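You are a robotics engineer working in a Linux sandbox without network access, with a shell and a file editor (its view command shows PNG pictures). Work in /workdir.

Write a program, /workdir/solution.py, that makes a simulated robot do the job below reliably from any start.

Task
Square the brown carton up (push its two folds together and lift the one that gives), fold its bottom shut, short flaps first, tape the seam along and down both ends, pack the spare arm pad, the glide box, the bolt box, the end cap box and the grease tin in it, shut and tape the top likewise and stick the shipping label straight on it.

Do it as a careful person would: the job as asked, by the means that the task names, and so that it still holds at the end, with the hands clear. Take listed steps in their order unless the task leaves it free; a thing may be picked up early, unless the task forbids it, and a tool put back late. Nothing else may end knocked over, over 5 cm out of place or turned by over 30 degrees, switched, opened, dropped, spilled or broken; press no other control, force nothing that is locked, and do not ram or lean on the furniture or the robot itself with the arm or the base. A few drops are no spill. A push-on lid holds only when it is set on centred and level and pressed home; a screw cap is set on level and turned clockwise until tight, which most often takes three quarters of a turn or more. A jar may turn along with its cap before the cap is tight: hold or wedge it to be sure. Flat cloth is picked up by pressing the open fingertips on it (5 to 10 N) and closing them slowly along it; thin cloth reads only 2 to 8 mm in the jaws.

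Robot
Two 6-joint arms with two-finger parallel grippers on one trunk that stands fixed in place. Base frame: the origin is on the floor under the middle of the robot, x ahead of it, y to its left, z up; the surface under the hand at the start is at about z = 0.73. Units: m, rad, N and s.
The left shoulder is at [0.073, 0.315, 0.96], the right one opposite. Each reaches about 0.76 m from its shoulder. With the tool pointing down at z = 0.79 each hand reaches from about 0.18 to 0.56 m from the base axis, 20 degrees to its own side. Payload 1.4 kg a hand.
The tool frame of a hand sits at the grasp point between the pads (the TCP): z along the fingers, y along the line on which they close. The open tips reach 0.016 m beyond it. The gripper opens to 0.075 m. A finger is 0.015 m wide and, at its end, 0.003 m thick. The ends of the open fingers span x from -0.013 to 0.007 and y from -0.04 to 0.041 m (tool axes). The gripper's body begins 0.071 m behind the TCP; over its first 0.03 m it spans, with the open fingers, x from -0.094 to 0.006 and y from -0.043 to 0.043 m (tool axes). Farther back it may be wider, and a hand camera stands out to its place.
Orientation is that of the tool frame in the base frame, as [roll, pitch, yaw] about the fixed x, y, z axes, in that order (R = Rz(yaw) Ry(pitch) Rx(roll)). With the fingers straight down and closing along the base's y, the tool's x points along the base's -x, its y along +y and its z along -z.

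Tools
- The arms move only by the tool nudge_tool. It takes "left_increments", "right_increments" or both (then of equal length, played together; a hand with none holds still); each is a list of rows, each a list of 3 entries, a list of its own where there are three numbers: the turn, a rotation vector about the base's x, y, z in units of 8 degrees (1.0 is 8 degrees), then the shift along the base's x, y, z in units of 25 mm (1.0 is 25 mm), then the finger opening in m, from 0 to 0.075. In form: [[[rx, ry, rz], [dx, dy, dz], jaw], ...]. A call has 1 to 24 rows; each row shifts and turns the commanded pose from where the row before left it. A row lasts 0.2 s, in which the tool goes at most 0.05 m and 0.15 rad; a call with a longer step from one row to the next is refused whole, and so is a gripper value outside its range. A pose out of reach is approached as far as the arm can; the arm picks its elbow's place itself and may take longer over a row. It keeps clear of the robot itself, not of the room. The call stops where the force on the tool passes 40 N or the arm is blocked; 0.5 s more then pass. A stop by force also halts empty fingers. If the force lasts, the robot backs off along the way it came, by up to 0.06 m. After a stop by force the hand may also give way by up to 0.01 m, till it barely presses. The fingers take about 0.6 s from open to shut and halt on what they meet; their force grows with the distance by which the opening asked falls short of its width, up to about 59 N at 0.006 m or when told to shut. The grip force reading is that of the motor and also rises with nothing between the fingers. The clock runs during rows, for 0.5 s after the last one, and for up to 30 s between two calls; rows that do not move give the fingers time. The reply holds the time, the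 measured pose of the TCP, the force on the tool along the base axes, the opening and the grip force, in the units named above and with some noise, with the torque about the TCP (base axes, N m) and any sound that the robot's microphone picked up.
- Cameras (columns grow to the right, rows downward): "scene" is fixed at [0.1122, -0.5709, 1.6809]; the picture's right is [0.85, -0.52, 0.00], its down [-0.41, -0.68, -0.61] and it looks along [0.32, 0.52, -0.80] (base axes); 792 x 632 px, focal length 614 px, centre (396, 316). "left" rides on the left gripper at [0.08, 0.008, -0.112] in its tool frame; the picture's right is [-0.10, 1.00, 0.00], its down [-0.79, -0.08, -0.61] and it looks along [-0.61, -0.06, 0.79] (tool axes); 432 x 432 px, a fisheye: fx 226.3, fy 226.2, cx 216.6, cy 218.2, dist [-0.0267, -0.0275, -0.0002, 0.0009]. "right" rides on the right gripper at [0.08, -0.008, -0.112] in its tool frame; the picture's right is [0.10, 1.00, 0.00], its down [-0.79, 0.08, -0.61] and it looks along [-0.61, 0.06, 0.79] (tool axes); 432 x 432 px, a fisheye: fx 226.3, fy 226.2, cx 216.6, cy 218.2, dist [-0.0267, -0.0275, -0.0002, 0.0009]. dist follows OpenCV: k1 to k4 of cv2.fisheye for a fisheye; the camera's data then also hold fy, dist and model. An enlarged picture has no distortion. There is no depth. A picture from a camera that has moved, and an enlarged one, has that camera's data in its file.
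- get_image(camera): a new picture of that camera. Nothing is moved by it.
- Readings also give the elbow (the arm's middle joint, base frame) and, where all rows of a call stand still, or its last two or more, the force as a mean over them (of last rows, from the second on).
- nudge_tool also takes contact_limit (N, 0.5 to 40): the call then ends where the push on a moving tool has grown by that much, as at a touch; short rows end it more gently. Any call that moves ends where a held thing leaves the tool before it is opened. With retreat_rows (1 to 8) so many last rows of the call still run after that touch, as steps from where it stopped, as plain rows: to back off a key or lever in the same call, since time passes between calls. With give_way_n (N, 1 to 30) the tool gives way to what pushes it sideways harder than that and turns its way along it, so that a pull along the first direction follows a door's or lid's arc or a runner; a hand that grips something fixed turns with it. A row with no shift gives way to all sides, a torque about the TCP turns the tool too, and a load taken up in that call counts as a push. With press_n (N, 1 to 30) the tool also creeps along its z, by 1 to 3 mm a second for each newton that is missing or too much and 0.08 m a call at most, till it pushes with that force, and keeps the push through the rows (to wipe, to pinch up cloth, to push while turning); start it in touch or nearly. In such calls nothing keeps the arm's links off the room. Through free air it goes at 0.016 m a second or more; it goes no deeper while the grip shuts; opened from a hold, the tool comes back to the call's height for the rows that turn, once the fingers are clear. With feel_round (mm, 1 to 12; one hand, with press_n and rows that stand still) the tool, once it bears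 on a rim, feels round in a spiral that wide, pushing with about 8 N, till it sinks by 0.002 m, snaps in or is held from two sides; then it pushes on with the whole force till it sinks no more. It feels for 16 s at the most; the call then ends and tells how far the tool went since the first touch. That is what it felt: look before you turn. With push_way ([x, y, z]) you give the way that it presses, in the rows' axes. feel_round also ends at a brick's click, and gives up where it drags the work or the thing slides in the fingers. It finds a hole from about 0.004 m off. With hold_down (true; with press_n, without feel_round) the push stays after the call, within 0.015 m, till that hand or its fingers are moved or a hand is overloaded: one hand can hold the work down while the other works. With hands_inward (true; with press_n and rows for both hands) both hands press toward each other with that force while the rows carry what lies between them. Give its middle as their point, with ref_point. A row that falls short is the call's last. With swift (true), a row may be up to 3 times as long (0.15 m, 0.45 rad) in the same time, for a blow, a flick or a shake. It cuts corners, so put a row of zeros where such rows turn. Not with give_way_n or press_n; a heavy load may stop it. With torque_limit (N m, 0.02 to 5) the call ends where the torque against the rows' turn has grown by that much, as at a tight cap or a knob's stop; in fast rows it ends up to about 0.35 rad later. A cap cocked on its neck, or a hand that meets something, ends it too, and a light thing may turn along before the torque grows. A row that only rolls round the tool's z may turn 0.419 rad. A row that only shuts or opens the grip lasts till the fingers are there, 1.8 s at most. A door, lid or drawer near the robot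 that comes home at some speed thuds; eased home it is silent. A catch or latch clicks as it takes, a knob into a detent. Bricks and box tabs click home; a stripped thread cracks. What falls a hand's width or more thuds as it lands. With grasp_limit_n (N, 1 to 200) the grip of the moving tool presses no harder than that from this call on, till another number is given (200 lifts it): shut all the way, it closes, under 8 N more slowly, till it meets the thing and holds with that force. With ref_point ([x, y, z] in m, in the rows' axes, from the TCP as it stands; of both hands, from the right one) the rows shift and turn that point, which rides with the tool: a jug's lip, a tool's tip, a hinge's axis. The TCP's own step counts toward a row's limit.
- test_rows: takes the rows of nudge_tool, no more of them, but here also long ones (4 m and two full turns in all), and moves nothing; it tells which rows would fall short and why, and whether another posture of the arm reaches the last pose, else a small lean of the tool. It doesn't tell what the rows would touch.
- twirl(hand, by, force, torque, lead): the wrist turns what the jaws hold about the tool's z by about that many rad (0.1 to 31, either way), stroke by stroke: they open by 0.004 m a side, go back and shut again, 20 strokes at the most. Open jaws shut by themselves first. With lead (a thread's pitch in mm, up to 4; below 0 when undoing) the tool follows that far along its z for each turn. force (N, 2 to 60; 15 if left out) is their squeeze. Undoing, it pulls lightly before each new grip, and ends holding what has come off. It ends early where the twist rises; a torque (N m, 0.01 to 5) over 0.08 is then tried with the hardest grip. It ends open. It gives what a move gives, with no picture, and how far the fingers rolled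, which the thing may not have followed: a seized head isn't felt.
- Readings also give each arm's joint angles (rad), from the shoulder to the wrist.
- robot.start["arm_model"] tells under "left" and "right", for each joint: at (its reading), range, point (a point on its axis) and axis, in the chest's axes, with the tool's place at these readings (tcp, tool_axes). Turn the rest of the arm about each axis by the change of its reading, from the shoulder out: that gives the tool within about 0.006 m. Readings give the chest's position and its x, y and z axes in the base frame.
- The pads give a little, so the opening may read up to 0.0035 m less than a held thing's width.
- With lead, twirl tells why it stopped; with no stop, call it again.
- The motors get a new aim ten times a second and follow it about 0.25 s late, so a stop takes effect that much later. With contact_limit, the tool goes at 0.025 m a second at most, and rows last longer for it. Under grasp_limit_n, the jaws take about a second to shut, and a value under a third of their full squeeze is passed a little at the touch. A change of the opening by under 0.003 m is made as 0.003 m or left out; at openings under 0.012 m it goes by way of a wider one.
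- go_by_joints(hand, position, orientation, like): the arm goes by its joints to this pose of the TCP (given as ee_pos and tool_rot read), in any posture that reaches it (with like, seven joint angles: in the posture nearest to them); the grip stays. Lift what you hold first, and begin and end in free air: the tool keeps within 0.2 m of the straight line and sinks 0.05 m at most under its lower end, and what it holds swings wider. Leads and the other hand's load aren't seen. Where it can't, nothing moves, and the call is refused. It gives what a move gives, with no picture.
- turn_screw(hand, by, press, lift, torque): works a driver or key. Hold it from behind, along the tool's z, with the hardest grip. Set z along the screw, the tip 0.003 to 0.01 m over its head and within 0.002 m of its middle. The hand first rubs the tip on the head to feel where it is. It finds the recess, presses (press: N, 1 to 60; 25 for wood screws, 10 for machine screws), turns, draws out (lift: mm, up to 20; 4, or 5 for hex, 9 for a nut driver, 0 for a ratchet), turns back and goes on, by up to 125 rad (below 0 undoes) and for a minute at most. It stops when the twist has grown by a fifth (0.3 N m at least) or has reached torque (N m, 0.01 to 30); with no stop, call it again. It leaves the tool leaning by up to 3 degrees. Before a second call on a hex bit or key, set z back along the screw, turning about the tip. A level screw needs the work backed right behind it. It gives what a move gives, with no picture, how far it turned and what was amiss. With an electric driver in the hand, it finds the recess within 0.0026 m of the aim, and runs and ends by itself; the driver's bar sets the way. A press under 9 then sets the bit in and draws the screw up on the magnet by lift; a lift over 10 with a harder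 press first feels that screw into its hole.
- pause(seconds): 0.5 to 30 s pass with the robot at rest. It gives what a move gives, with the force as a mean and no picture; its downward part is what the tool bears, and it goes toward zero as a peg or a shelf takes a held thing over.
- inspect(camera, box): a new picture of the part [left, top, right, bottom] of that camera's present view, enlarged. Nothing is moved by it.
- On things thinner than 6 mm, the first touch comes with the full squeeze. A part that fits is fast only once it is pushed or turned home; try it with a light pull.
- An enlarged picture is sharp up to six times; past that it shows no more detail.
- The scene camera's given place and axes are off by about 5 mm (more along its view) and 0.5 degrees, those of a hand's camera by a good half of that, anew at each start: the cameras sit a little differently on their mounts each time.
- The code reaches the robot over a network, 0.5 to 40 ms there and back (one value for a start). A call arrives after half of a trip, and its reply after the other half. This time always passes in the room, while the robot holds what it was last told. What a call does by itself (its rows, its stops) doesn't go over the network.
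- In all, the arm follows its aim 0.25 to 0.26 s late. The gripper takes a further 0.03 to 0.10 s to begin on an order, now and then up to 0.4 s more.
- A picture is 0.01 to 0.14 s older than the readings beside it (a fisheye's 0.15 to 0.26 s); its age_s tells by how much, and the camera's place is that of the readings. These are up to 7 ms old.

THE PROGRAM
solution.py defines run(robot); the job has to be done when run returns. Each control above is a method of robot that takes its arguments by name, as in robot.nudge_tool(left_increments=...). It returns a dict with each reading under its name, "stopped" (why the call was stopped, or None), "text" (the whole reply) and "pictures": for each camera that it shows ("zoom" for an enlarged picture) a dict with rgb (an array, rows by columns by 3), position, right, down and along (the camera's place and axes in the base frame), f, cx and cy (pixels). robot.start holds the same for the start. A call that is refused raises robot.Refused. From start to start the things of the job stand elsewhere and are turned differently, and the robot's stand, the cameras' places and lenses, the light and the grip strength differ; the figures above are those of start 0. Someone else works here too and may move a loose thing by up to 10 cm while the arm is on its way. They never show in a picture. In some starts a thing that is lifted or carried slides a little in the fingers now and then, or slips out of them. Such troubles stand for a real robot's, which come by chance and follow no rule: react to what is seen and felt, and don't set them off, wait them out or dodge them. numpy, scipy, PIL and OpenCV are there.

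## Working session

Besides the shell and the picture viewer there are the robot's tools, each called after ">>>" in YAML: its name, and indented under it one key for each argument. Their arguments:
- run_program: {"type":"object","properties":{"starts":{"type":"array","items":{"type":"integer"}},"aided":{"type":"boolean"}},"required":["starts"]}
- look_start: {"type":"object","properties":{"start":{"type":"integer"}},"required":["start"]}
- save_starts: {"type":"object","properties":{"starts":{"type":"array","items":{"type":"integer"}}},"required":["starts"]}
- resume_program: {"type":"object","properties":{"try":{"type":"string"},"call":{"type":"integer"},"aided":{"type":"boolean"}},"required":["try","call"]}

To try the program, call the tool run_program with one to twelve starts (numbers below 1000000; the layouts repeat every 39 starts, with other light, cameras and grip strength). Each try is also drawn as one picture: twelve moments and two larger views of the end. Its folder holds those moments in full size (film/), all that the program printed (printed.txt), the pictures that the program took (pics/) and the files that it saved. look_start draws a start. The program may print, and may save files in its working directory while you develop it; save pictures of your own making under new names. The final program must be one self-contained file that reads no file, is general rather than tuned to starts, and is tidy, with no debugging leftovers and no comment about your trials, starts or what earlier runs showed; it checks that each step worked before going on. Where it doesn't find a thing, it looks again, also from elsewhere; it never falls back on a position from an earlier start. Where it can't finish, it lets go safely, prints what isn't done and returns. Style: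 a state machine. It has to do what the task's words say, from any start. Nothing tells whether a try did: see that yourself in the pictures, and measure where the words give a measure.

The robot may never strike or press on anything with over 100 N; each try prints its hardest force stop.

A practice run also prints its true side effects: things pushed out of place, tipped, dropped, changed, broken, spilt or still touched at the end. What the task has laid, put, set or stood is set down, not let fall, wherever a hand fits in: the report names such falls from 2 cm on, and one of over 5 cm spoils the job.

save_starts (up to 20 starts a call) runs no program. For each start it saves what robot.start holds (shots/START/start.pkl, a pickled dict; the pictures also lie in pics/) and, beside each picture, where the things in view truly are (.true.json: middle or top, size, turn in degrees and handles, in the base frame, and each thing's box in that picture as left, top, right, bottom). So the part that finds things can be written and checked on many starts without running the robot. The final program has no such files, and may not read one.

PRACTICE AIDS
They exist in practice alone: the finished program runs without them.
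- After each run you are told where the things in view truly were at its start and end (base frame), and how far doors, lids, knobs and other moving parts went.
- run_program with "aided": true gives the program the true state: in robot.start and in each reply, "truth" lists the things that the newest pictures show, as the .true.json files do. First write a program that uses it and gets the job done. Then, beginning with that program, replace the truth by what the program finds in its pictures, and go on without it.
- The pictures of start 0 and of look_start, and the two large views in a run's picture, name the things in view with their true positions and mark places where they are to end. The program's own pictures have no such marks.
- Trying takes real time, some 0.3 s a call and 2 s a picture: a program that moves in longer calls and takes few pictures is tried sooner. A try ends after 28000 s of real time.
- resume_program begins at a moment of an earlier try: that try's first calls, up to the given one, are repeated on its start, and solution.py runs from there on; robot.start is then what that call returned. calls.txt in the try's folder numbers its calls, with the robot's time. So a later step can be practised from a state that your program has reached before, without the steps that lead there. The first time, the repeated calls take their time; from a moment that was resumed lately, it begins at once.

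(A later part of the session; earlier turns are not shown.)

>>> run_program:
  starts: [6,7,9,12,15,19]
  aided: true

```text
start 6: the program ran to its end; ended at 869 s after 621 calls; force stops 0; side effects: none; picture: runs/083_start6/film.png
truly, at the start (base frame, m): brown carton middle [0.397, 0.182, 0.732], turned -86.0 degrees; spare arm pad middle [0.6, 0.438, 0.754], turned -93.0 degrees; brown carton inside top [0.353, 0.179, 0.818], turned -86.0 degrees; glide box middle [0.393, 0.49, 0.761], turned -93.0 degrees; bolt box middle [0.488, 0.49, 0.757], turned -93.0 degrees; end cap box middle [0.388, 0.395, 0.759], turned -3.0 degrees; grease tin middle [0.493, 0.394, 0.757], turned -93.0 degrees; shipping label middle [0.533, -0.332, 0.817], turned -88.0 degrees; brown carton back bottom flap middle [0.316, 0.005, 0.742], turned to 0.0 degrees (shut 90.0, open 0.0); brown carton right bottom flap middle [0.323, -0.029, 0.735], turned to -0.0 degrees (shut 90.0, open 0.0); brown carton back wall middle [0.41, 0.012, 0.742], turned to 178.0 degrees (shut 90.0, open 0.0); brown carton front bottom flap middle [0.303, 0.175, 0.732], turned to 0.0 degrees (shut 90.0, open 0.0); brown carton right wall middle [0.412, -0.023, 0.735], turned to 2.0 degrees (shut 90.0, open 0.0); brown carton left bottom flap middle [0.305, 0.21, 0.739], turned to 0.0 degrees (shut 90.0, open 0.0); order board middle [0.506, 0.444, 0.736], turned -93.0 degrees; brown carton left wall middle [0.394, 0.217, 0.739], turned to 2.0 degrees (shut 90.0, open 0.0)
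truly, at the end (base frame, m): brown carton middle [0.428, -0.037, 0.782], turned 148.0 degrees; spare arm pad middle [0.516, 0.041, 0.749], turned 148.0 degrees; shipping label middle [0.533, -0.332, 0.817], turned -88.0 degrees; red tape gun middle [0.398, -0.313, 0.771], turned 71.0 degrees; order board middle [0.514, 0.45, 0.736], turned -94.0 degrees; label feeder middle [0.559, -0.331, 0.779], turned -88.0 degrees; packing board middle [0.516, -0.262, 0.736], turned -88.0 degrees; brown carton right top flap middle [0.398, 0.085, 0.853], turned to 56.1 degrees (shut 90.0, open 0.0); brown carton back top flap middle [0.513, 0.114, 0.876], turned to 0.2 degrees (shut 90.0, open 0.0); brown carton right wall middle [0.367, 0.103, 0.782], turned to 87.7 degrees (shut 90.0, open 0.0); brown carton front top flap middle [0.427, -0.038, 0.876], turned to -1.3 degrees (shut 90.0, open 0.0); brown carton back wall middle [0.514, 0.114, 0.782], turned to 92.3 degrees (shut 90.0, open 0.0); brown carton right bottom flap middle [0.405, 0.081, 0.735], turned to 89.7 degrees (shut 90.0, open 0.0); teal work t-shirt middle [0.477, 0.772, 0.774], its own corners (two of the hem, then the upper outer ends) [[0.383, 0.764, 0.734], [0.488, 0.792, 0.732], [0.397, 0.644, 0.742], [0.408, 0.832, 0.731]], the middle of its top edge [0.588, 0.74, 0.734], 12% lying open
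truly, parts that move: brown carton back bottom flap turns from 90 (shut) to 0 (open) degrees: 0 at the start, -1.6 to 90.3 on the way, 90 at the end; brown carton right bottom flap turns from 90 (shut) to 0 (open) degrees: -0 at the start, -0.9 to 147.2 on the way, 89.7 at the end; brown carton back wall turns from 90 (shut) to 0 (open) degrees: 178 at the start, 45 to 178 on the way, 92.3 at the end; brown carton front bottom flap turns from 90 (shut) to 0 (open) degrees: 0 at the start, -1.5 to 90.4 on the way, 90 at the end; brown carton right wall turns from 90 (shut) to 0 (open) degrees: 2 at the start, 2 to 135 on the way, 87.7 at the end; brown carton left bottom flap turns from 90 (shut) to 0 (open) degrees: 0 at the start, 0 to 155 on the way, 89.7 at the end; brown carton left wall turns from 90 (shut) to 0 (open) degrees: 2 at the start, 2 to 135 on the way, 87.7 at the end; brown carton left top flap turns from 90 (shut) to 0 (open) degrees: 0 at the start, -0.8 to 141.1 on the way, 85.7 at the end
fold_short: a flap doesn't give
fold_short: a flap doesn't give
fold_short: a flap doesn't give
fold_short: a flap doesn't give
Not done: fold the top shut, tape the top, put the tape gun back, stick the label on.

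start 7: the program ran to its end; ended at 623 s after 456 calls; force stops 3, the hardest at 48 N; side effects: none; picture: runs/083_start7/film.png
truly, at the start (base frame, m): spare arm pad middle [0.51, 0.264, 0.754], turned -94.0 degrees; brown carton inside top [0.335, -0.021, 0.818], turned -65.0 degrees; glide box middle [0.303, 0.317, 0.761], turned -94.0 degrees; bolt box middle [0.398, 0.316, 0.757], turned -94.0 degrees; end cap box middle [0.297, 0.222, 0.759], turned -4.0 degrees; grease tin middle [0.402, 0.22, 0.757], turned -94.0 degrees; shipping label middle [0.425, -0.549, 0.817], turned -89.0 degrees; brown carton front bottom flap middle [0.291, -0.042, 0.732], turned to 0.0 degrees (shut 90.0, open 0.0); brown carton left bottom flap middle [0.279, -0.008, 0.739], turned to 0.0 degrees (shut 90.0, open 0.0); brown carton left wall middle [0.361, 0.03, 0.739], turned to 2.0 degrees (shut 90.0, open 0.0); brown carton back bottom flap middle [0.363, -0.195, 0.742], turned to 0.0 degrees (shut 90.0, open 0.0); brown carton left top flap middle [0.442, 0.069, 0.739], turned to 0.0 degrees (shut 90.0, open 0.0); order board middle [0.415, 0.27, 0.736], turned -94.0 degrees; brown carton right bottom flap middle [0.382, -0.225, 0.735], turned to -0.0 degrees (shut 90.0, open 0.0); brown carton back wall middle [0.448, -0.155, 0.742], turned to 178.0 degrees (shut 90.0, open 0.0); brown carton front top flap middle [0.46, 0.039, 0.732], turned to 0.0 degrees (shut 90.0, open 0.0)
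truly, at the end (base frame, m): brown carton middle [0.399, -0.133, 0.866], turned -39.0 degrees; spare arm pad middle [0.479, 0.244, 0.754], turned -93.0 degrees; brown carton inside top [0.454, -0.066, 0.911], turned -39.0 degrees; glide box middle [0.303, 0.317, 0.761], turned -94.0 degrees; bolt box middle [0.398, 0.316, 0.757], turned -94.0 degrees; end cap box middle [0.297, 0.222, 0.759], turned -4.0 degrees; shipping label middle [0.425, -0.549, 0.817], turned -89.0 degrees; red tape gun middle [0.271, -0.49, 0.771], turned 30.0 degrees; packing board middle [0.409, -0.479, 0.736], turned -89.0 degrees; teal work t-shirt middle [0.377, 0.572, 0.774], its own corners (two of the hem, then the upper outer ends) [[0.283, 0.564, 0.734], [0.388, 0.592, 0.732], [0.297, 0.444, 0.742], [0.308, 0.632, 0.731]], the middle of its top edge [0.488, 0.54, 0.734], 12% lying open; label feeder middle [0.451, -0.548, 0.779], turned -89.0 degrees; order board middle [0.415, 0.27, 0.736], turned -94.0 degrees; brown carton front bottom flap middle [0.426, -0.099, 0.917], turned to 90.1 degrees (shut 90.0, open 0.0); brown carton right bottom flap middle [0.518, -0.116, 0.913], turned to 90.7 degrees (shut 90.0, open 0.0); brown carton front top flap middle [0.399, -0.132, 0.773], turned to 0.8 degrees (shut 90.0, open 0.0); brown carton right wall middle [0.551, -0.145, 0.866], turned to 87.7 degrees (shut 90.0, open 0.0)
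truly, parts that move: brown carton front bottom flap turns from 90 (shut) to 0 (open) degrees: 0 at the start, -4.5 to 90.3 on the way, 90.1 at the end; brown carton left bottom flap turns from 90 (shut) to 0 (open) degrees: 0 at the start, -2.3 to 146.7 on the way, 90.1 at the end; brown carton left wall turns from 90 (shut) to 0 (open) degrees: 2 at the start, 2 to 135 on the way, 87.7 at the end; brown carton back bottom flap turns from 90 (shut) to 0 (open) degrees: 0 at the start, -2.2 to 90.3 on the way, 90.3 at the end; brown carton left top flap turns from 90 (shut) to 0 (open) degrees: 0 at the start, 0 to 0 on the way, -0 at the end; brown carton right bottom flap turns from 90 (shut) to 0 (open) degrees: -0 at the start, -1.1 to 149.6 on the way, 90.7 at the end; brown carton back wall turns from 90 (shut) to 0 (open) degrees: 178 at the start, 45 to 178 on the way, 92.3 at the end; brown carton front top flap turns from 90 (shut) to 0 (open) degrees: 0 at the start, 0 to 2.1 on the way, 0.8 at the end
pack: stopped in row 4 (left hand): the force on the tool passed its limit at 48 N (the readings are from after the stop); the commanded pose is now the measured one
pack: stopped in row 3 (left hand): the arm was blocked (hand on something outside); the commanded pose is now the measured one
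pack: stopped in row 6 (left hand): the force on the tool passed its limit at 45 N (the readings are from after the stop); the commanded pose is now the measured one
pack: stopped in row 6 (left hand): the force on the tool passed its limit at 45 N (the readings are from after the stop); the commanded pose is now the measured one
Not done: pack the spare arm pad, pack the glide box, pack the bolt box, pack the end cap box, pack the grease tin, put the order board back, fold the top shut, tape the top, put the tape gun back, stick the label on.

start 9: the program ran to its end; ended at 1099 s after 791 calls; force stops 0; side effects: none; picture: runs/083_start9/film.png
truly, at the start (base frame, m): brown carton middle [0.444, 0.139, 0.732], turned -87.0 degrees; spare arm pad middle [0.703, 0.415, 0.754], turned -81.0 degrees; brown carton inside top [0.4, 0.136, 0.818], turned -87.0 degrees; glide box middle [0.489, 0.423, 0.761], turned -81.0 degrees; bolt box middle [0.582, 0.442, 0.757], turned -81.0 degrees; end cap box middle [0.503, 0.329, 0.759], turned 9.0 degrees; grease tin middle [0.606, 0.35, 0.757], turned -81.0 degrees; shipping label middle [0.572, -0.391, 0.817], turned -92.0 degrees; brown carton back bottom flap middle [0.36, -0.036, 0.742], turned to 0.0 degrees (shut 90.0, open 0.0); brown carton front bottom flap middle [0.351, 0.133, 0.732], turned to 0.0 degrees (shut 90.0, open 0.0); brown carton back wall middle [0.454, -0.031, 0.742], turned to 178.0 degrees (shut 90.0, open 0.0); brown carton left bottom flap middle [0.353, 0.169, 0.739], turned to 0.0 degrees (shut 90.0, open 0.0); brown carton left wall middle [0.442, 0.174, 0.739], turned to 2.0 degrees (shut 90.0, open 0.0); brown carton back top flap middle [0.548, -0.026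, 0.742], turned to 0.0 degrees (shut 90.0, open 0.0); teal work t-shirt middle [0.527, 0.722, 0.774], its own corners (two of the hem, then the upper outer ends) [[0.433, 0.714, 0.734], [0.538, 0.742, 0.732], [0.447, 0.594, 0.742], [0.458, 0.782, 0.731]], the middle of its top edge [0.638, 0.69, 0.734], 12% lying open; brown carton front top flap middle [0.538, 0.144, 0.732], turned to 0.0 degrees (shut 90.0, open 0.0)
truly, at the end (base frame, m): brown carton middle [0.488, -0.042, 0.782], turned -172.0 degrees; shipping label middle [0.477, 0.006, 0.835], turned -82.0 degrees; label feeder middle [0.599, -0.392, 0.779], turned -92.0 degrees; packing board middle [0.56, -0.321, 0.736], turned -92.0 degrees; order board middle [0.59, 0.402, 0.736], turned -84.0 degrees; red tape gun middle [0.557, -0.234, 0.771], turned -1.0 degrees; brown carton back wall middle [0.461, 0.13, 0.782], turned to 91.4 degrees (shut 90.0, open 0.0); brown carton back top flap middle [0.467, 0.087, 0.833], turned to 90.3 degrees (shut 90.0, open 0.0); teal work t-shirt middle [0.527, 0.722, 0.774], its own corners (two of the hem, then the upper outer ends) [[0.433, 0.714, 0.734], [0.538, 0.742, 0.732], [0.447, 0.594, 0.742], [0.458, 0.782, 0.731]], the middle of its top edge [0.638, 0.69, 0.734], 12% lying open; brown carton right top flap middle [0.396, 0.034, 0.826], turned to 93.8 degrees (shut 90.0, open 0.0)
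truly, parts that move: brown carton back bottom flap turns from 90 (shut) to 0 (open) degrees: 0 at the start, -3 to 90.4 on the way, 90 at the end; brown carton front bottom flap turns from 90 (shut) to 0 (open) degrees: 0 at the start, -4.7 to 90.3 on the way, 90 at the end; brown carton back wall turns from 90 (shut) to 0 (open) degrees: 178 at the start, 45 to 178 on the way, 91.4 at the end; brown carton left bottom flap turns from 90 (shut) to 0 (open) degrees: 0 at the start, -0.8 to 149 on the way, 89.7 at the end; brown carton left wall turns from 90 (shut) to 0 (open) degrees: 2 at the start, 2 to 96.2 on the way, 88.6 at the end; brown carton back top flap turns from 90 (shut) to 0 (open) degrees: 0 at the start, -2 to 90.4 on the way, 90.3 at the end; brown carton front top flap turns from 90 (shut) to 0 (open) degrees: 0 at the start, 0 to 90.4 on the way, 90.3 at the end; brown carton left top flap turns from 90 (shut) to 0 (open) degrees: 0 at the start, 0 to 141.1 on the way, 90.3 at the end
The job is done.

start 12: the program ran to its end; ended at 302 s after 238 calls; force stops 0; side effects: none; picture: runs/083_start12/film.png
truly, at the start (base frame, m): brown carton middle [0.377, -0.034, 0.732], turned -86.0 degrees; spare arm pad middle [0.523, 0.229, 0.754], turned -98.0 degrees; brown carton inside top [0.333, -0.038, 0.818], turned -86.0 degrees; glide box middle [0.321, 0.297, 0.761], turned -98.0 degrees; bolt box middle [0.416, 0.289, 0.757], turned -98.0 degrees; end cap box middle [0.308, 0.203, 0.759], turned -8.0 degrees; grease tin middle [0.413, 0.194, 0.757], turned -98.0 degrees; shipping label middle [0.487, -0.537, 0.817], turned -84.0 degrees; brown carton back bottom flap middle [0.296, -0.211, 0.742], turned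 to 0.0 degrees (shut 90.0, open 0.0); brown carton front bottom flap middle [0.283, -0.041, 0.732], turned to 0.0 degrees (shut 90.0, open 0.0); order board middle [0.429, 0.242, 0.736], turned -98.0 degrees; brown carton back wall middle [0.39, -0.204, 0.742], turned to 178.0 degrees (shut 90.0, open 0.0); brown carton left bottom flap middle [0.285, -0.006, 0.739], turned to 0.0 degrees (shut 90.0, open 0.0); brown carton left wall middle [0.374, 0.001, 0.739], turned to 2.0 degrees (shut 90.0, open 0.0); brown carton back top flap middle [0.483, -0.197, 0.742], turned to 0.0 degrees (shut 90.0, open 0.0); brown carton front top flap middle [0.471, -0.027, 0.732], turned to 0.0 degrees (shut 90.0, open 0.0)
truly, at the end (base frame, m): brown carton middle [0.364, -0.11, 0.866], turned -49.0 degrees; spare arm pad middle [0.523, 0.231, 0.754], turned -98.0 degrees; brown carton inside top [0.43, -0.053, 0.911], turned -49.0 degrees; glide box middle [0.321, 0.297, 0.761], turned -98.0 degrees; bolt box middle [0.415, 0.29, 0.757], turned -98.0 degrees; end cap box middle [0.308, 0.203, 0.759], turned -8.0 degrees; grease tin middle [0.413, 0.194, 0.757], turned -98.0 degrees; shipping label middle [0.487, -0.537, 0.817], turned -84.0 degrees; red tape gun middle [0.324, -0.489, 0.771], turned 30.0 degrees; teal work t-shirt middle [0.427, 0.572, 0.774], its own corners (two of the hem, then the upper outer ends) [[0.333, 0.564, 0.734], [0.438, 0.592, 0.732], [0.347, 0.444, 0.742], [0.358, 0.632, 0.731]], the middle of its top edge [0.538, 0.54, 0.734], 12% lying open; packing board middle [0.465, -0.469, 0.736], turned -84.0 degrees; label feeder middle [0.513, -0.534, 0.779], turned -84.0 degrees; brown carton front bottom flap middle [0.363, -0.111, 0.96], turned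 to -1.9 degrees (shut 90.0, open 0.0); brown carton right bottom flap middle [0.524, -0.169, 0.956], turned to 0.0 degrees (shut 90.0, open 0.0); order board middle [0.429, 0.242, 0.736], turned -98.0 degrees; brown carton right wall middle [0.524, -0.168, 0.866], turned to 71.3 degrees (shut 90.0, open 0.0)
truly, parts that move: brown carton back bottom flap turns from 90 (shut) to 0 (open) degrees: 0 at the start, -0.1 to 0 on the way, -0.1 at the end; brown carton front bottom flap turns from 90 (shut) to 0 (open) degrees: 0 at the start, -6.5 to 0.8 on the way, -1.9 at the end; brown carton back wall turns from 90 (shut) to 0 (open) degrees: 178 at the start, 45 to 178 on the way, 110.6 at the end; brown carton left bottom flap turns from 90 (shut) to 0 (open) degrees: 0 at the start, -0.6 to 37.9 on the way, 12.1 at the end; brown carton left wall turns from 90 (shut) to 0 (open) degrees: 2 at the start, 2 to 106.6 on the way, 69.4 at the end; brown carton back top flap turns from 90 (shut) to 0 (open) degrees: 0 at the start, 0 to 1.8 on the way, 0.8 at the end; brown carton front top flap turns from 90 (shut) to 0 (open) degrees: 0 at the start, 0 to 1.1 on the way, 0.8 at the end; brown carton right bottom flap turns from 90 (shut) to 0 (open) degrees: -0 at the start, -7.6 to 3 on the way, 0 at the end
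fold_short: a flap doesn't give
fold_short: the carton has been moved
fold_short: a hand can't reach its place
fold_short: a hand can't reach its place
Not done: fold the bottom shut, tape the bottom, pack the spare arm pad, pack the glide box, pack the bolt box, pack the end cap box, pack the grease tin, put the order board back, fold the top shut, tape the top, put the tape gun back, stick the label on.

start 15: the program ran to its end; ended at 914 s after 662 calls; force stops 0; side effects: none; picture: runs/083_start15/film.png
truly, at the start (base frame, m): spare arm pad middle [0.636, 0.457, 0.754], turned -97.0 degrees; brown carton inside top [0.448, 0.167, 0.818], turned -86.0 degrees; glide box middle [0.432, 0.523, 0.761], turned -97.0 degrees; bolt box middle [0.527, 0.516, 0.757], turned -97.0 degrees; end cap box middle [0.42, 0.429, 0.759], turned -7.0 degrees; grease tin middle [0.525, 0.42, 0.757], turned -97.0 degrees; shipping label middle [0.586, -0.362, 0.817], turned -89.0 degrees; brown carton back bottom flap middle [0.412, -0.006, 0.742], turned to 0.0 degrees (shut 90.0, open 0.0); brown carton right bottom flap middle [0.418, -0.041, 0.735], turned to -0.0 degrees (shut 90.0, open 0.0); brown carton front bottom flap middle [0.399, 0.164, 0.732], turned to 0.0 degrees (shut 90.0, open 0.0); brown carton left bottom flap middle [0.4, 0.199, 0.739], turned to 0.0 degrees (shut 90.0, open 0.0); brown carton back wall middle [0.505, 0.001, 0.742], turned to 178.0 degrees (shut 90.0, open 0.0); brown carton right wall middle [0.508, -0.034, 0.735], turned to 2.0 degrees (shut 90.0, open 0.0); order board middle [0.541, 0.469, 0.736], turned -97.0 degrees; brown carton left wall middle [0.49, 0.206, 0.739], turned to 2.0 degrees (shut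 90.0, open 0.0); brown carton back top flap middle [0.599, 0.009, 0.742], turned to 0.0 degrees (shut 90.0, open 0.0)
truly, at the end (base frame, m): brown carton middle [0.412, -0.037, 0.782], turned 148.0 degrees; spare arm pad middle [0.488, 0.057, 0.749], turned 149.0 degrees; bolt box middle [0.488, 0.053, 0.776], turned 147.0 degrees; end cap box middle [0.453, 0.0, 0.791], turned -32.0 degrees; grease tin middle [0.472, 0.07, 0.806], turned -77.0 degrees; shipping label middle [0.586, -0.362, 0.817], turned -89.0 degrees; red tape gun middle [0.45, -0.333, 0.771], turned 68.0 degrees; order board middle [0.54, 0.471, 0.736], turned -97.0 degrees; label feeder middle [0.612, -0.361, 0.779], turned -89.0 degrees; brown carton back top flap middle [0.499, 0.115, 0.876], turned to -1.4 degrees (shut 90.0, open 0.0); packing board middle [0.57, -0.292, 0.736], turned -89.0 degrees; brown carton right top flap middle [0.388, 0.081, 0.836], turned to 81.3 degrees (shut 90.0, open 0.0); brown carton right wall middle [0.351, 0.102, 0.782], turned to 88.0 degrees (shut 90.0, open 0.0); brown carton front top flap middle [0.411, -0.038, 0.876], turned to -1.4 degrees (shut 90.0, open 0.0); brown carton back wall middle [0.498, 0.114, 0.782], turned to 92.0 degrees (shut 90.0, open 0.0); brown carton right bottom flap middle [0.389, 0.081, 0.735], turned to 89.7 degrees (shut 90.0, open 0.0)
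truly, parts that move: brown carton back bottom flap turns from 90 (shut) to 0 (open) degrees: 0 at the start, 0 to 90.4 on the way, 90 at the end; brown carton right bottom flap turns from 90 (shut) to 0 (open) degrees: -0 at the start, -0.9 to 152.5 on the way, 89.7 at the end; brown carton front bottom flap turns from 90 (shut) to 0 (open) degrees: 0 at the start, -26.3 to 90.4 on the way, 90 at the end; brown carton left bottom flap turns from 90 (shut) to 0 (open) degrees: 0 at the start, -0.4 to 150.5 on the way, 89.7 at the end; brown carton back wall turns from 90 (shut) to 0 (open) degrees: 178 at the start, 45 to 178 on the way, 92 at the end; brown carton right wall turns from 90 (shut) to 0 (open) degrees: 2 at the start, 2 to 135 on the way, 88 at the end; brown carton left wall turns from 90 (shut) to 0 (open) degrees: 2 at the start, 2 to 95.7 on the way, 88 at the end; brown carton back top flap turns from 90 (shut) to 0 (open) degrees: 0 at the start, -2.4 to 1.5 on the way, -1.4 at the end
fold_short: a flap doesn't give
pack: something is in the way of the grease tin
fold_short: a flap doesn't give
fold_short: a flap doesn't give
fold_short: a flap doesn't give
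fold_short: a flap doesn't give
Not done: fold the top shut, tape the top, put the tape gun back, stick the label on.

start 19: the program ran to its end; ended at 1069 s after 764 calls; force stops 0; side effects: none; picture: runs/083_start19/film.png
truly, at the start (base frame, m): brown carton middle [0.422, 0.183, 0.732], turned -85.0 degrees; spare arm pad middle [0.581, 0.434, 0.754], turned -98.0 degrees; brown carton inside top [0.378, 0.179, 0.818], turned -85.0 degrees; glide box middle [0.379, 0.504, 0.761], turned -98.0 degrees; bolt box middle [0.473, 0.495, 0.757], turned -98.0 degrees; end cap box middle [0.365, 0.41, 0.759], turned -8.0 degrees; grease tin middle [0.47, 0.399, 0.757], turned -98.0 degrees; shipping label middle [0.483, -0.366, 0.817], turned -107.0 degrees; brown carton back bottom flap middle [0.344, 0.006, 0.742], turned to 0.0 degrees (shut 90.0, open 0.0); brown carton back wall middle [0.438, 0.014, 0.742], turned to 178.0 degrees (shut 90.0, open 0.0); brown carton front bottom flap middle [0.329, 0.175, 0.732], turned to 0.0 degrees (shut 90.0, open 0.0); brown carton left bottom flap middle [0.33, 0.21, 0.739], turned to 0.0 degrees (shut 90.0, open 0.0); brown carton left wall middle [0.419, 0.218, 0.739], turned to 2.0 degrees (shut 90.0, open 0.0); brown carton back top flap middle [0.531, 0.023, 0.742], turned to 0.0 degrees (shut 90.0, open 0.0); teal work t-shirt middle [0.477, 0.772, 0.774], its own corners (two of the hem, then the upper outer ends) [[0.383, 0.764, 0.734], [0.488, 0.792, 0.732], [0.397, 0.644, 0.742], [0.408, 0.832, 0.731]], the middle of its top edge [0.588, 0.74, 0.734], 12% lying open; brown carton front top flap middle [0.516, 0.192, 0.732], turned to 0.0 degrees (shut 90.0, open 0.0)
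truly, at the end (base frame, m): brown carton middle [0.499, -0.047, 0.782], turned -169.0 degrees; shipping label middle [0.487, -0.001, 0.835], turned -79.0 degrees; label feeder middle [0.508, -0.373, 0.779], turned -107.0 degrees; order board middle [0.487, 0.448, 0.736], turned -98.0 degrees; packing board middle [0.488, -0.294, 0.736], turned -107.0 degrees; red tape gun middle [0.507, -0.213, 0.771], turned -17.0 degrees; brown carton back wall middle [0.462, 0.123, 0.782], turned to 91.4 degrees (shut 90.0, open 0.0); brown carton back top flap middle [0.47, 0.081, 0.833], turned to 90.3 degrees (shut 90.0, open 0.0); brown carton right top flap middle [0.403, 0.024, 0.827], turned to 93.4 degrees (shut 90.0, open 0.0); teal work t-shirt middle [0.477, 0.772, 0.774], its own corners (two of the hem, then the upper outer ends) [[0.383, 0.764, 0.734], [0.488, 0.792, 0.732], [0.397, 0.644, 0.742], [0.408, 0.832, 0.731]], the middle of its top edge [0.588, 0.74, 0.734], 12% lying open
truly, parts that move: brown carton back bottom flap turns from 90 (shut) to 0 (open) degrees: 0 at the start, -2.3 to 90.4 on the way, 90 at the end; brown carton back wall turns from 90 (shut) to 0 (open) degrees: 178 at the start, 45 to 178 on the way, 91.4 at the end; brown carton front bottom flap turns from 90 (shut) to 0 (open) degrees: 0 at the start, -2.2 to 90.4 on the way, 90 at the end; brown carton left bottom flap turns from 90 (shut) to 0 (open) degrees: 0 at the start, -0.2 to 153 on the way, 89.7 at the end; brown carton left wall turns from 90 (shut) to 0 (open) degrees: 2 at the start, 2 to 94.4 on the way, 88.6 at the end; brown carton back top flap turns from 90 (shut) to 0 (open) degrees: 0 at the start, -2.2 to 90.4 on the way, 90.3 at the end; brown carton front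 top flap turns from 90 (shut) to 0 (open) degrees: 0 at the start, 0 to 90.4 on the way, 90.3 at the end; brown carton left top flap turns from 90 (shut) to 0 (open) degrees: 0 at the start, -3.5 to 141.1 on the way, 90.5 at the end
pack: something is in the way of the spare arm pad
The job is done.
```

```bash
cd /workdir; grep -h taped runs/083_start*/log.txt | tr '\n' ';'; echo; X='roll |ribs|haul|down[0-9]|grip [lr]' dev/g 083_start6 "== return_board" 175 | head -42
```

```text
321 taped rips [3 12 3] snaps [0 0 0] cut 49;299 taped rips [3 12 3] snaps [0 0 0] cut 53;660 taped rips [3 12 4] snaps [0 0 1] cut 45;300 taped rips [3 12 3] snaps [0 0 0] cut 49;301 taped rips [3 12 3] snaps [0 0 0] cut 49;297 taped rips [3 12 3] snaps [0 0 0] cut 49;658 taped rips [3 11 4] snaps [0 0 1] cut 45;
487 == return_board t=699
489 find met [0.56 0.66] order board at 0.445 0.445 0.728 -4 err -3.1 4.0 -2.1 mm 0.4 deg
492 find met [0.70 0.68] order board at 0.449 0.442 0.731 -3 err 0.9 0.8 1.0 mm 0.5 deg
504 find met [0.43 0.42] order board at 0.509 0.450 0.733 -4 err -0.9 1.7 3.5 mm 0.4 deg
508 carton met [0.54] at 0.360 0.036 53 open 88 flaps 2/5/-4/0 err [-6. 4.5 0.6] -0.4 tilt 0 open 87.7 bot 90/90/90/90
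523 carton met [0.44 0.43] at 0.470 0.037 62 open 88 flaps 0/5/-3/-0 err [6.7 2.5 0.6] 2.3 tilt -0 open 87.7 bot 90/90/90/90
523 == fold_short t=739
528 carton met [0.59] at 0.463 0.035 60 open 92 flaps 1/4/-3/-1 err [0. 0.9 0.7] 0.2 tilt 0 open 87.7 bot 90/90/90/90
531    stroke 18 18 tips 17 12 reach 69 60 T[0.463 0.035 0.782] b-120 tilt 0 open 87.7 bot 90/90/90/90 top -1/10/1/12 F [ 3 -2 -2] [-5 1 1]
533    stroke 45 45 tips 39 36 reach 56 56 T[0.463 0.035 0.782] b-120 tilt 0 open 87.7 bot 90/90/90/90 top -1/36/1/33 F [ 4 -3 -4] [-4 2 -1]
535    stroke 75 75 tips 74 73 reach 51 60 T[0.463 0.035 0.782] b-120 tilt -0 open 87.7 bot 90/90/90/90 top -1/70/0/67 F [ 2 0 -3] [ 0 2 -4]
537    stroke 110 110 tips 99 101 reach 50 59 T[0.463 0.035 0.782] b-120 tilt 0 open 87.7 bot 90/90/90/90 top -1/98/0/94 F [ 4 0 -11] [ 2 1 -5]
539    stroke 140 140 tips 100 144 reach 50 67 T[0.463 0.035 0.783] b-120 tilt 0 open 87.7 bot 90/90/90/90 top -1/140/0/95 F [ 6 -2 -21] [ 1 -1 1]
540    TROUBLE fold_short a flap doesn't give T[0.463 0.035 0.783] b-120 tilt 0 open 87.7 bot 90/90/90/90 top -1/141/0/95 F [ 6 -2 -21] [ 1 -1 1]
540 == recover t=760
549 carton met [0.75] at 0.466 0.036 59 open 92 flaps -1/54/-1/65 err [1.7 1.1 1. ] 0.1 tilt -0 open 87.7 bot 90/90/90/90 top -1/141/0/52
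549 == fold_short t=776
553 carton met [0.58] at 0.467 0.035 59 open 93 flaps -0/53/-1/65 err [ 2.1 -0.1 0.8] 0.0 tilt 0 open 87.7 bot 90/90/90/90 top -1/83/0/52
556    stroke 18 18 tips 92 99 reach 61 69 T[0.464 0.035 0.782] b-121 tilt 0 open 87.7 bot 90/90/90/90 top -1/98/0/90 F [ 1 1 -2] [ 0 0 -1]
558    stroke 45 45 tips 95 98 reach 60 62 T[0.464 0.035 0.782] b-121 tilt 0 open 87.7 bot 90/90/90/90 top -1/97/0/92 F [ 0 1 -2] [ 0 0 -3]
560    stroke 75 75 tips 95 104 reach 60 59 T[0.465 0.035 0.782] b-121 tilt -0 open 87.7 bot 90/90/90/90 top -1/102/0/94 F [-1 2 -1] [ 0 0 -1]
562    stroke 110 110 tips 98 116 reach 60 57 T[0.464 0.035 0.782] b-121 tilt 0 open 87.7 bot 90/90/90/90 top -1/115/0/94 F [ 1 0 -8] [ 0 0 -1]
564    stroke 140 140 tips 99 143 reach 59 63 T[0.465 0.035 0.782] b-121 tilt 0 open 87.7 bot 90/90/90/90 top -1/140/0/95 F [ 4 -2 -18] [ 2 -1 0]
565    TROUBLE fold_short a flap doesn't give T[0.465 0.035 0.782] b-121 tilt 0 open 87.7 bot 90/90/90/90 top -1/140/0/95 F [ 4 -2 -18] [ 2 -1 0]
565 == recover t=792
574 carton met [0.77] at 0.467 0.037 58 open 93 flaps -1/56/-1/66 err [0.9 0.5 1. ] -0.2 tilt -0 open 87.7 bot 90/90/90/90 top -1/140/0/56
574 == fold_short t=806
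578 carton met [0.63] at 0.467 0.037 59 open 92 flaps -0/56/-1/66 err [1. 0.9 0.7] -0.0 tilt 0 open 87.7 bot 90/90/90/90 top -1/84/0/56
581    stroke 18 18 tips 91 107 reach 62 65 T[0.466 0.036 0.782] b-121 tilt 0 open 87.7 bot 90/90/90/90 top -1/106/0/89 F [ 1 1 -3] [-1 0 -1]
583    stroke 45 45 tips 96 111 reach 61 64 T[0.466 0.036 0.782] b-121 tilt 0 open 87.7 bot 90/90/90/90 top -1/110/0/93 F [ 0 1 -2] [ 0 0 -1]
585    stroke 75 75 tips 95 113 reach 61 62 T[0.466 0.036 0.782] b-121 tilt 0 open 87.7 bot 90/90/90/90 top -1/110/0/94 F [-1 1 -1] [-1 -1 0]
587    stroke 110 110 tips 98 122 reach 60 62 T[0.466 0.036 0.782] b-121 tilt 0 open 87.7 bot 90/90/90/90 top -1/121/0/94 F [ 1 0 -8] [-1 -1 2]
589    stroke 140 140 tips 99 144 reach 59 64 T[0.466 0.036 0.782] b-121 tilt 0 open 87.7 bot 90/90/90/90 top -1/141/0/95 F [ 4 -2 -18] [ 1 -1 0]
590    TROUBLE fold_short a flap doesn't give T[0.466 0.036 0.782] b-121 tilt 0 open 87.7 bot 90/90/90/90 top -1/141/0/95 F [ 4 -2 -18] [ 1 -1 0]
590 == recover t=823
599 carton met [0.75] at 0.468 0.038 58 open 92 flaps -1/57/-1/66 err [1.9 1. 1. ] 0.1 tilt -0 open 87.7 bot 90/90/90/90 top -1/141/0/56
599 == fold_short t=838
603 carton met [0.59] at 0.468 0.037 58 open 92 flaps -0/57/-1/66 err [1.3 0.6 0.7] 0.2 tilt 0 open 87.7 bot 90/90/90/90 top -1/86/0/56
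606    stroke 18 18 tips 92 109 reach 61 67 T[0.467 0.036 0.782] b-122 tilt 0 open 87.7 bot 90/90/90/90 top -1/107/0/89 F [ 0 1 -2] [0 0 0]
608    stroke 45 45 tips 96 114 reach 59 64 T[0.467 0.036 0.782] b-122 tilt 0 open 87.7 bot 90/90/90/90 top -1/112/0/94 F [-1 2 -1] [0 0 0]
610    stroke 75 75 tips 95 113 reach 60 62 T[0.467 0.036 0.782] b-122 tilt 0 open 87.7 bot 90/90/90/90 top -1/110/0/94 F [-1 2 -1] [ 0 0 -1]
612    stroke 110 110 tips 98 124 reach 59 65 T[0.467 0.036 0.782] b-122 tilt -0 open 87.7 bot 90/90/90/90 top -1/123/0/95 F [ 1 0 -8] [-1 -1 3]
```

```bash
cd /workdir && X='roll |ribs|haul|down[0-9]|grip [lr]' dev/g 083_start15 "== stand_up" 175 | head -36; echo ...; X='roll |ribs|haul|down[0-9]|grip [lr]' dev/g 083_start15 "== return_board" 175 | grep -v find | head -18;  echo; X='roll |ribs|haul|down[0-9]|grip [lr]' dev/g 083_start12 "== stand_up" 175 | head -36
```

```text
134 == stand_up t=172
138 carton met [0.56] at 0.541 0.039 -1 open 87 flaps 1/-0/-0/-1 err [0.8 1.5 0.3] 0.3 tilt 0 open 86.0 bot 1/0/0/-0
145    pinch l dp [-2 3 -4] F [-0.6 -0.2 0.1] jaw 3.1
145    pinch r dp [-2 0 -5] F [-1.2 -0.6 1.4] jaw 3.1
146    carried l dp [ 4 1 -3] F [-1. -0.1 2. ] jaw 3.1
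146    carried r dp [ 2 -2 -2] F [-0.8 0.1 1.4] jaw 3.1
147    carried T[0.456 0.036 0.887] a[0.66 -0.01 -0.75] b-1 tilt 0 open 90.2 bot 1/2/0/0 F [-1 0 2] [-1 0 1]
154    carried l dp [ 3 2 11] F [-0. -1.4 -5.6] jaw 2.6
154    carried r dp [ 4 0 10] F [ 0.2 0.5 -1.7] jaw 2.6
155    carried T[0.425 0.042 0.869] a[0.03 0.03 -1.00] b59 tilt -1 open 89.4 bot 1/0/0/1 F [ 0 -1 -6] [ 0 1 -2]
160 carton met [0.57] at 0.435 0.056 68 open 87 flaps 1/-0/-0/-1 err [1.9 3. 0.9] 0.6 tilt -0 open 87.1 bot 1/-0/0/1
160 == fold_short t=217
164 carton met [0.50] at 0.437 0.058 68 open 88 flaps 2/-0/-0/-0 err [4. 4.9 0.9] 0.3 tilt -0 open 87.0 bot 1/-0/0/1
167    stroke 18 18 tips 14 10 reach 60 64 T[0.436 0.050 0.871] a[0.04 -0.02 -1.00] b68 tilt -2 open 86.2 bot 1/14/0/10 F [3 0 1] [-4 1 0]
169    stroke 45 45 tips 43 27 reach 54 51 T[0.426 0.054 0.866] b67 tilt 0 open 87.5 bot 0/46/0/18 F [ 3 -1 -2] [-5 2 -3]
171    stroke 75 75 tips 75 57 reach 50 51 T[0.425 0.061 0.866] b67 tilt 0 open 87.3 bot -2/75/0/46 F [ 2 1 -3] [-2 2 -5]
173    stroke 110 110 tips 116 67 reach 54 51 T[0.425 0.053 0.866] b59 tilt 0 open 92.2 bot -26/112/0/60 F [ 0 2 -1] [ 0 0 -4]
174    TROUBLE fold_short a flap doesn't give T[0.425 0.053 0.866] b59 tilt 0 open 92.2 bot -26/112/0/60 F [ 0 2 -1] [ 0 0 -4]
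174 == recover t=232
184 carton met [0.56] at 0.417 0.024 57 open 88 flaps -2/43/-2/39 err [-0.1 -0. 0.9] 1.8 tilt -0 open 89.8 bot -10/64/-0/60
184 == fold_short t=247
188 carton met [0.40 0.40] at 0.420 0.026 56 open 89 flaps -2/43/-2/40 err [3. 1.6 0.8] 0.5 tilt -0 open 89.8 bot -10/64/-0/50
191    stroke 18 18 tips 75 57 reach 63 72 T[0.416 0.025 0.866] b55 tilt 0 open 89.6 bot -10/73/-0/58 F [0 1 1] [ 0 0 -1]
193    stroke 45 45 tips 76 68 reach 62 67 T[0.416 0.025 0.866] b55 tilt 0 open 89.7 bot -10/74/-0/68 F [0 1 0] [ 0 -1 1]
195    stroke 75 75 tips 82 88 reach 60 68 T[0.417 0.027 0.866] b55 tilt -0 open 89.0 bot -10/81/-0/86 F [-1 1 1] [ 0 -1 0]
197    stroke 110 110 tips 117 108 reach 55 63 T[0.421 0.031 0.866] b54 tilt 0 open 90.0 bot -10/115/-0/106 F [-1 1 -1] [ 2 0 -4]
199    stroke 140 140 tips 141 135 reach 58 53 T[0.421 0.032 0.866] b55 tilt 0 open 89.3 bot -10/138/-0/131 F [-2 1 -1] [ 2 -1 -3]
201    bend 151 146 T[0.421 0.032 0.866] b55 tilt 0 open 89.3 bot -10/148/-0/143 F [-2 1 0] [ 2 -2 -1]
203    bend 151 153 T[0.421 0.031 0.866] b55 tilt 0 open 89.3 bot -10/148/-0/149 F [-2 1 0] [ 2 -2 -2]
205    held T[0.421 0.031 0.866] b55 tilt -0 open 89.3 bot -10/150/-0/152 F [-3 1 1] [ 1 -1 -2]
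210 carton met [0.54] at 0.420 0.034 56 flaps -8/91/-1/91 err [0. 3.9 0.8] 0.6 tilt 0 open 88.9 bot -10/92/-0/93
210 == fold_long t=305
214 carton met [0.49] at 0.422 0.034 55 flaps -8/91/-1/92 err [2. 2.7 0.7] -0.3 tilt -0 open 88.9 bot -8/92/-0/93
217    stroke 16 10 tips 16 9 reach 70 47 T[0.426 0.030 0.866] b59 tilt -0 open 87.7 bot 10/92/13/93 F [-3 -5 -1] [3 4 0]
219    stroke 34 10 tips 30 10 reach 70 47 T[0.425 0.029 0.866] b59 tilt 0 open 87.7 bot 12/92/27/93 F [-3 -5 -3] [2 3 0]
223    stroke 30 16 tips 28 17 reach 52 72 T[0.426 0.029 0.866] b59 tilt 0 open 87.7 bot 18/92/24/93 F [-3 -4 -4] [ 2 4 -1]
...
533 == return_board t=748
551 carton met [0.43 0.44] at 0.384 0.048 51 open 89 flaps -5/-0/1/-5 err [4.7 5.7 0.6] 1.6 tilt 0 open 88.0 bot 90/90/90/90 top -2/-7/-2/0
565 carton met [0.42 0.42] at 0.459 0.038 60 open 89 flaps -4/-1/1/-4 err [5.2 3.6 0.6] 1.3 tilt -0 open 88.0 bot 90/90/90/90 top -1/-7/-2/0
565 == fold_short t=786
569 carton met [0.54] at 0.456 0.038 60 open 91 flaps -3/-1/0/-5 err [2.5 2.6 0.7] 0.9 tilt -0 open 88.0 bot 90/90/90/90 top -1/-7/-2/0
572    stroke 18 18 tips 17 13 reach 64 71 T[0.454 0.035 0.782] b-121 tilt -0 open 88.0 bot 90/90/90/90 top -1/13/-2/15 F [ 2 -1 1] [-3 2 -2]
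574    stroke 45 45 tips 42 40 reach 53 60 T[0.454 0.035 0.782] b-121 tilt -0 open 88.0 bot 90/90/90/90 top -1/40/-2/39 F [ 2 -1 -1] [-3 2 -3]
576    stroke 75 75 tips 76 74 reach 48 66 T[0.454 0.035 0.782] b-121 tilt -0 open 88.0 bot 90/90/90/90 top -1/74/-2/71 F [ 2 -1 -3] [ 1 2 -6]
578    stroke 110 110 tips 114 103 reach 50 61 T[0.454 0.035 0.782] b-121 tilt 0 open 88.0 bot 90/90/90/90 top -1/102/-2/113 F [ 1 1 -4] [ 3 1 -6]
580    stroke 140 140 tips 137 106 reach 57 58 T[0.454 0.035 0.782] b-121 tilt 0 open 88.0 bot 90/90/90/90 top -1/103/-2/136 F [-1 1 -3] [ 7 2 -11]
581    TROUBLE fold_short a flap doesn't give T[0.454 0.035 0.782] b-121 tilt 0 open 88.0 bot 90/90/90/90 top -1/103/-2/136 F [-1 1 -3] [ 7 2 -11]
581 == recover t=806
590 carton met [0.67] at 0.454 0.035 59 open 91 flaps -0/71/-3/58 err [0.3 0.5 1. ] 0.5 tilt 0 open 88.0 bot 90/90/90/90 top -1/103/-2/72
590 == fold_short t=820
594 carton met [0.46] at 0.458 0.036 59 open 92 flaps 0/71/-2/57 err [3.5 0.9 0.8] 0.4 tilt -0 open 88.0 bot 90/90/90/90 top -1/56/-2/72
597    stroke 18 18 tips 115 101 reach 57 64 T[0.454 0.035 0.782] b-121 tilt 0 open 88.0 bot 90/90/90/90 top -1/102/-2/113 F [0 1 0] [ 1 2 -4]
599    stroke 45 45 tips 116 103 reach 58 64 T[0.454 0.035 0.782] b-121 tilt 0 open 88.0 bot 90/90/90/90 top -1/102/-2/115 F [ 0 1 -1] [ 1 1 -4]
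601    stroke 75 75 tips 117 102 reach 57 62 T[0.454 0.035 0.782] b-121 tilt 0 open 88.0 bot 90/90/90/90 top -1/101/-2/115 F [-1 1 0] [ 2 1 -4]

150 == stand_up t=186
154 carton met [0.57] at 0.544 -0.056 1 open 85 flaps 0/0/1/1 err [ 0.9 -0.8 0.2] -0.2 tilt 0 open 84.8 bot 1/0/0/-0
161    pinch l dp [-2 4 -4] F [-0.9 -0.2 1. ] jaw 3.0
161    pinch r dp [3 3 3] F [-0.4 -0.4 -0.2] jaw 3.0
162    carried l dp [ 2 0 -1] F [-0.2 -0. 0.1] jaw 3.0
162    carried r dp [ 0 -1 3] F [-0.3 -0.1 -0.5] jaw 3.0
163    carried T[0.448 -0.055 0.890] a[0.66 -0.04 -0.75] b-2 tilt -1 open 91.3 bot 1/2/0/-1 F [0 0 0] [0 0 0]
170    carried l dp [ 3 -1 2] F [-0.2 -0.2 -1.2] jaw 2.7
170    carried r dp [ 2 -1 9] F [-0.6 -0.1 -1. ] jaw 3.0
171    carried T[0.421 -0.057 0.872] a[0.04 -0.02 -1.00] b46 tilt -2 open 91.3 bot 1/1/0/-0 F [ 0 0 -1] [-1 0 -1]
176 carton met [0.54] at 0.424 -0.057 46 flaps 0/1/0/-0 err [0.1 1.1 0.9] 0.4 tilt 0 open 90.3 bot 1/1/0/0
176 == fold_short t=230
180 carton met [0.56] at 0.434 -0.069 47 open 88 flaps 1/1/0/-1 err [14.5 -0.8 -2.9] -3.1 tilt 1 open 86.0 bot 1/1/0/-8
183    stroke 18 18 tips 14 6 reach 62 67 T[0.426 -0.069 0.868] a[0.01 0.02 -1.00] b52 tilt 0 open 84.2 bot 1/13/0/-6 F [ 2 -3 -1] [-4 3 0]
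185    stroke 45 45 tips 41 11 reach 57 65 T[0.426 -0.069 0.866] b53 tilt 0 open 83.4 bot -2/38/0/-3 F [ 3 -3 -3] [-5 5 -4]
186    TROUBLE fold_short a flap doesn't give T[0.426 -0.069 0.866] b53 tilt 0 open 83.4 bot -2/38/0/-3 F [ 3 -3 -3] [-5 5 -4]
186 == recover t=238
194 carton met [0.10 0.54] at 0.414 -0.161 44 open 88 flaps -1/11/1/0 err [-4. 6. 0.7] -0.7 tilt -0 open 81.1 bot -1/38/0/-1
194 == fold_short t=249
198 carton met [0.45] at 0.413 -0.164 45 open 88 flaps 0/11/-0/-1 err [-4.9 3.3 0.7] -0.3 tilt -0 open 81.1 bot -1/18/-0/-1
213 carton met [0.32 0.28] at 0.412 -0.052 44 open 88 flaps 0/12/1/-2 err [-14.5 22.7 0.8] -0.0 tilt 0 open 63.4 bot -3/10/-0/-1
217 carton met [0.24 0.27] at 0.443 -0.093 40 open 85 flaps 1/12/1/-2 err [ 10.6 -23.9 0.8] 0.4 tilt 0 open 67.6 bot -2/11/-0/-1
218    TROUBLE fold_short the carton has been moved T[0.432 -0.070 0.866] b40 tilt 0 open 67.6 bot -2/11/-0/-1 F [ 0 -1 -2] [-1 -1 -3]
218 == recover t=277
225 carton met [0.48] at 0.445 -0.091 41 open 85 flaps 4/5/-2/8 err [ 6.1 -13.6 0.8] -0.3 tilt 0 open 71.3 bot -2/11/-0/0
225 == fold_short t=288
226    TROUBLE fold_short a hand can't reach its place T[0.439 -0.077 0.866] b41 tilt 0 open 71.3 bot -2/11/-0/0 F [ 0 -1 0] [0 1 1]
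226 == recover t=288
233 carton met [0.48] at 0.444 -0.089 41 open 85 flaps 4/6/-2/6 err [ 5.2 -12.3 0.8] -0.3 tilt 0 open 71.3 bot -2/11/-0/0
233 == fold_short t=295
234    TROUBLE fold_short a hand can't reach its place T[0.439 -0.077 0.866] b41 tilt 0 open 71.3 bot -2/11/-0/0 F [0 0 1] [0 0 3]
234 == give_up t=295
238 == None t=302 rss 301
```

```bash
cd /workdir; wc -l src/*.py; ls runs | tail -20; cat dev/g
```

```text
   321 src/arms.py
    57 src/body.py
   222 src/eyes.py
   121 src/geometry.py
   900 src/job.py
   121 src/poses.py
   112 src/shapes.py
   262 src/vision.py
  2116 total
079_start7
079_start9
080_start13
080_start7
081_start0
081_start1
081_start13
081_start18
081_start2
081_start7
082_start1
082_start13
082_start18
082_start2
083_start12
083_start15
083_start19
083_start6
083_start7
083_start9
#!/bin/bash
# g RUN [from-regex] [width]: compact log
awk "/${2:-.}/{f=1} f" /workdir/runs/$1/log.txt | grep -vE "${X:-roll |ribs|haul|down[0-9]|grip [lr]}" | sed -E 's/ tilt -?[01] open (89|90)\.[0-9] bot (9[0-9]|\?)\/(9[0-9]|\?)\/(9[0-9]|\?)\/(9[0-9]|\?)//; s/ a\[-?0.00 -?0.00 -?1.00\]//; s/ open 90 / /; s/ top -?[0-2]\/-?[0-2]\/-?[0-2]\/-?[0-2]//' | cut -c1-${3:-170}
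```

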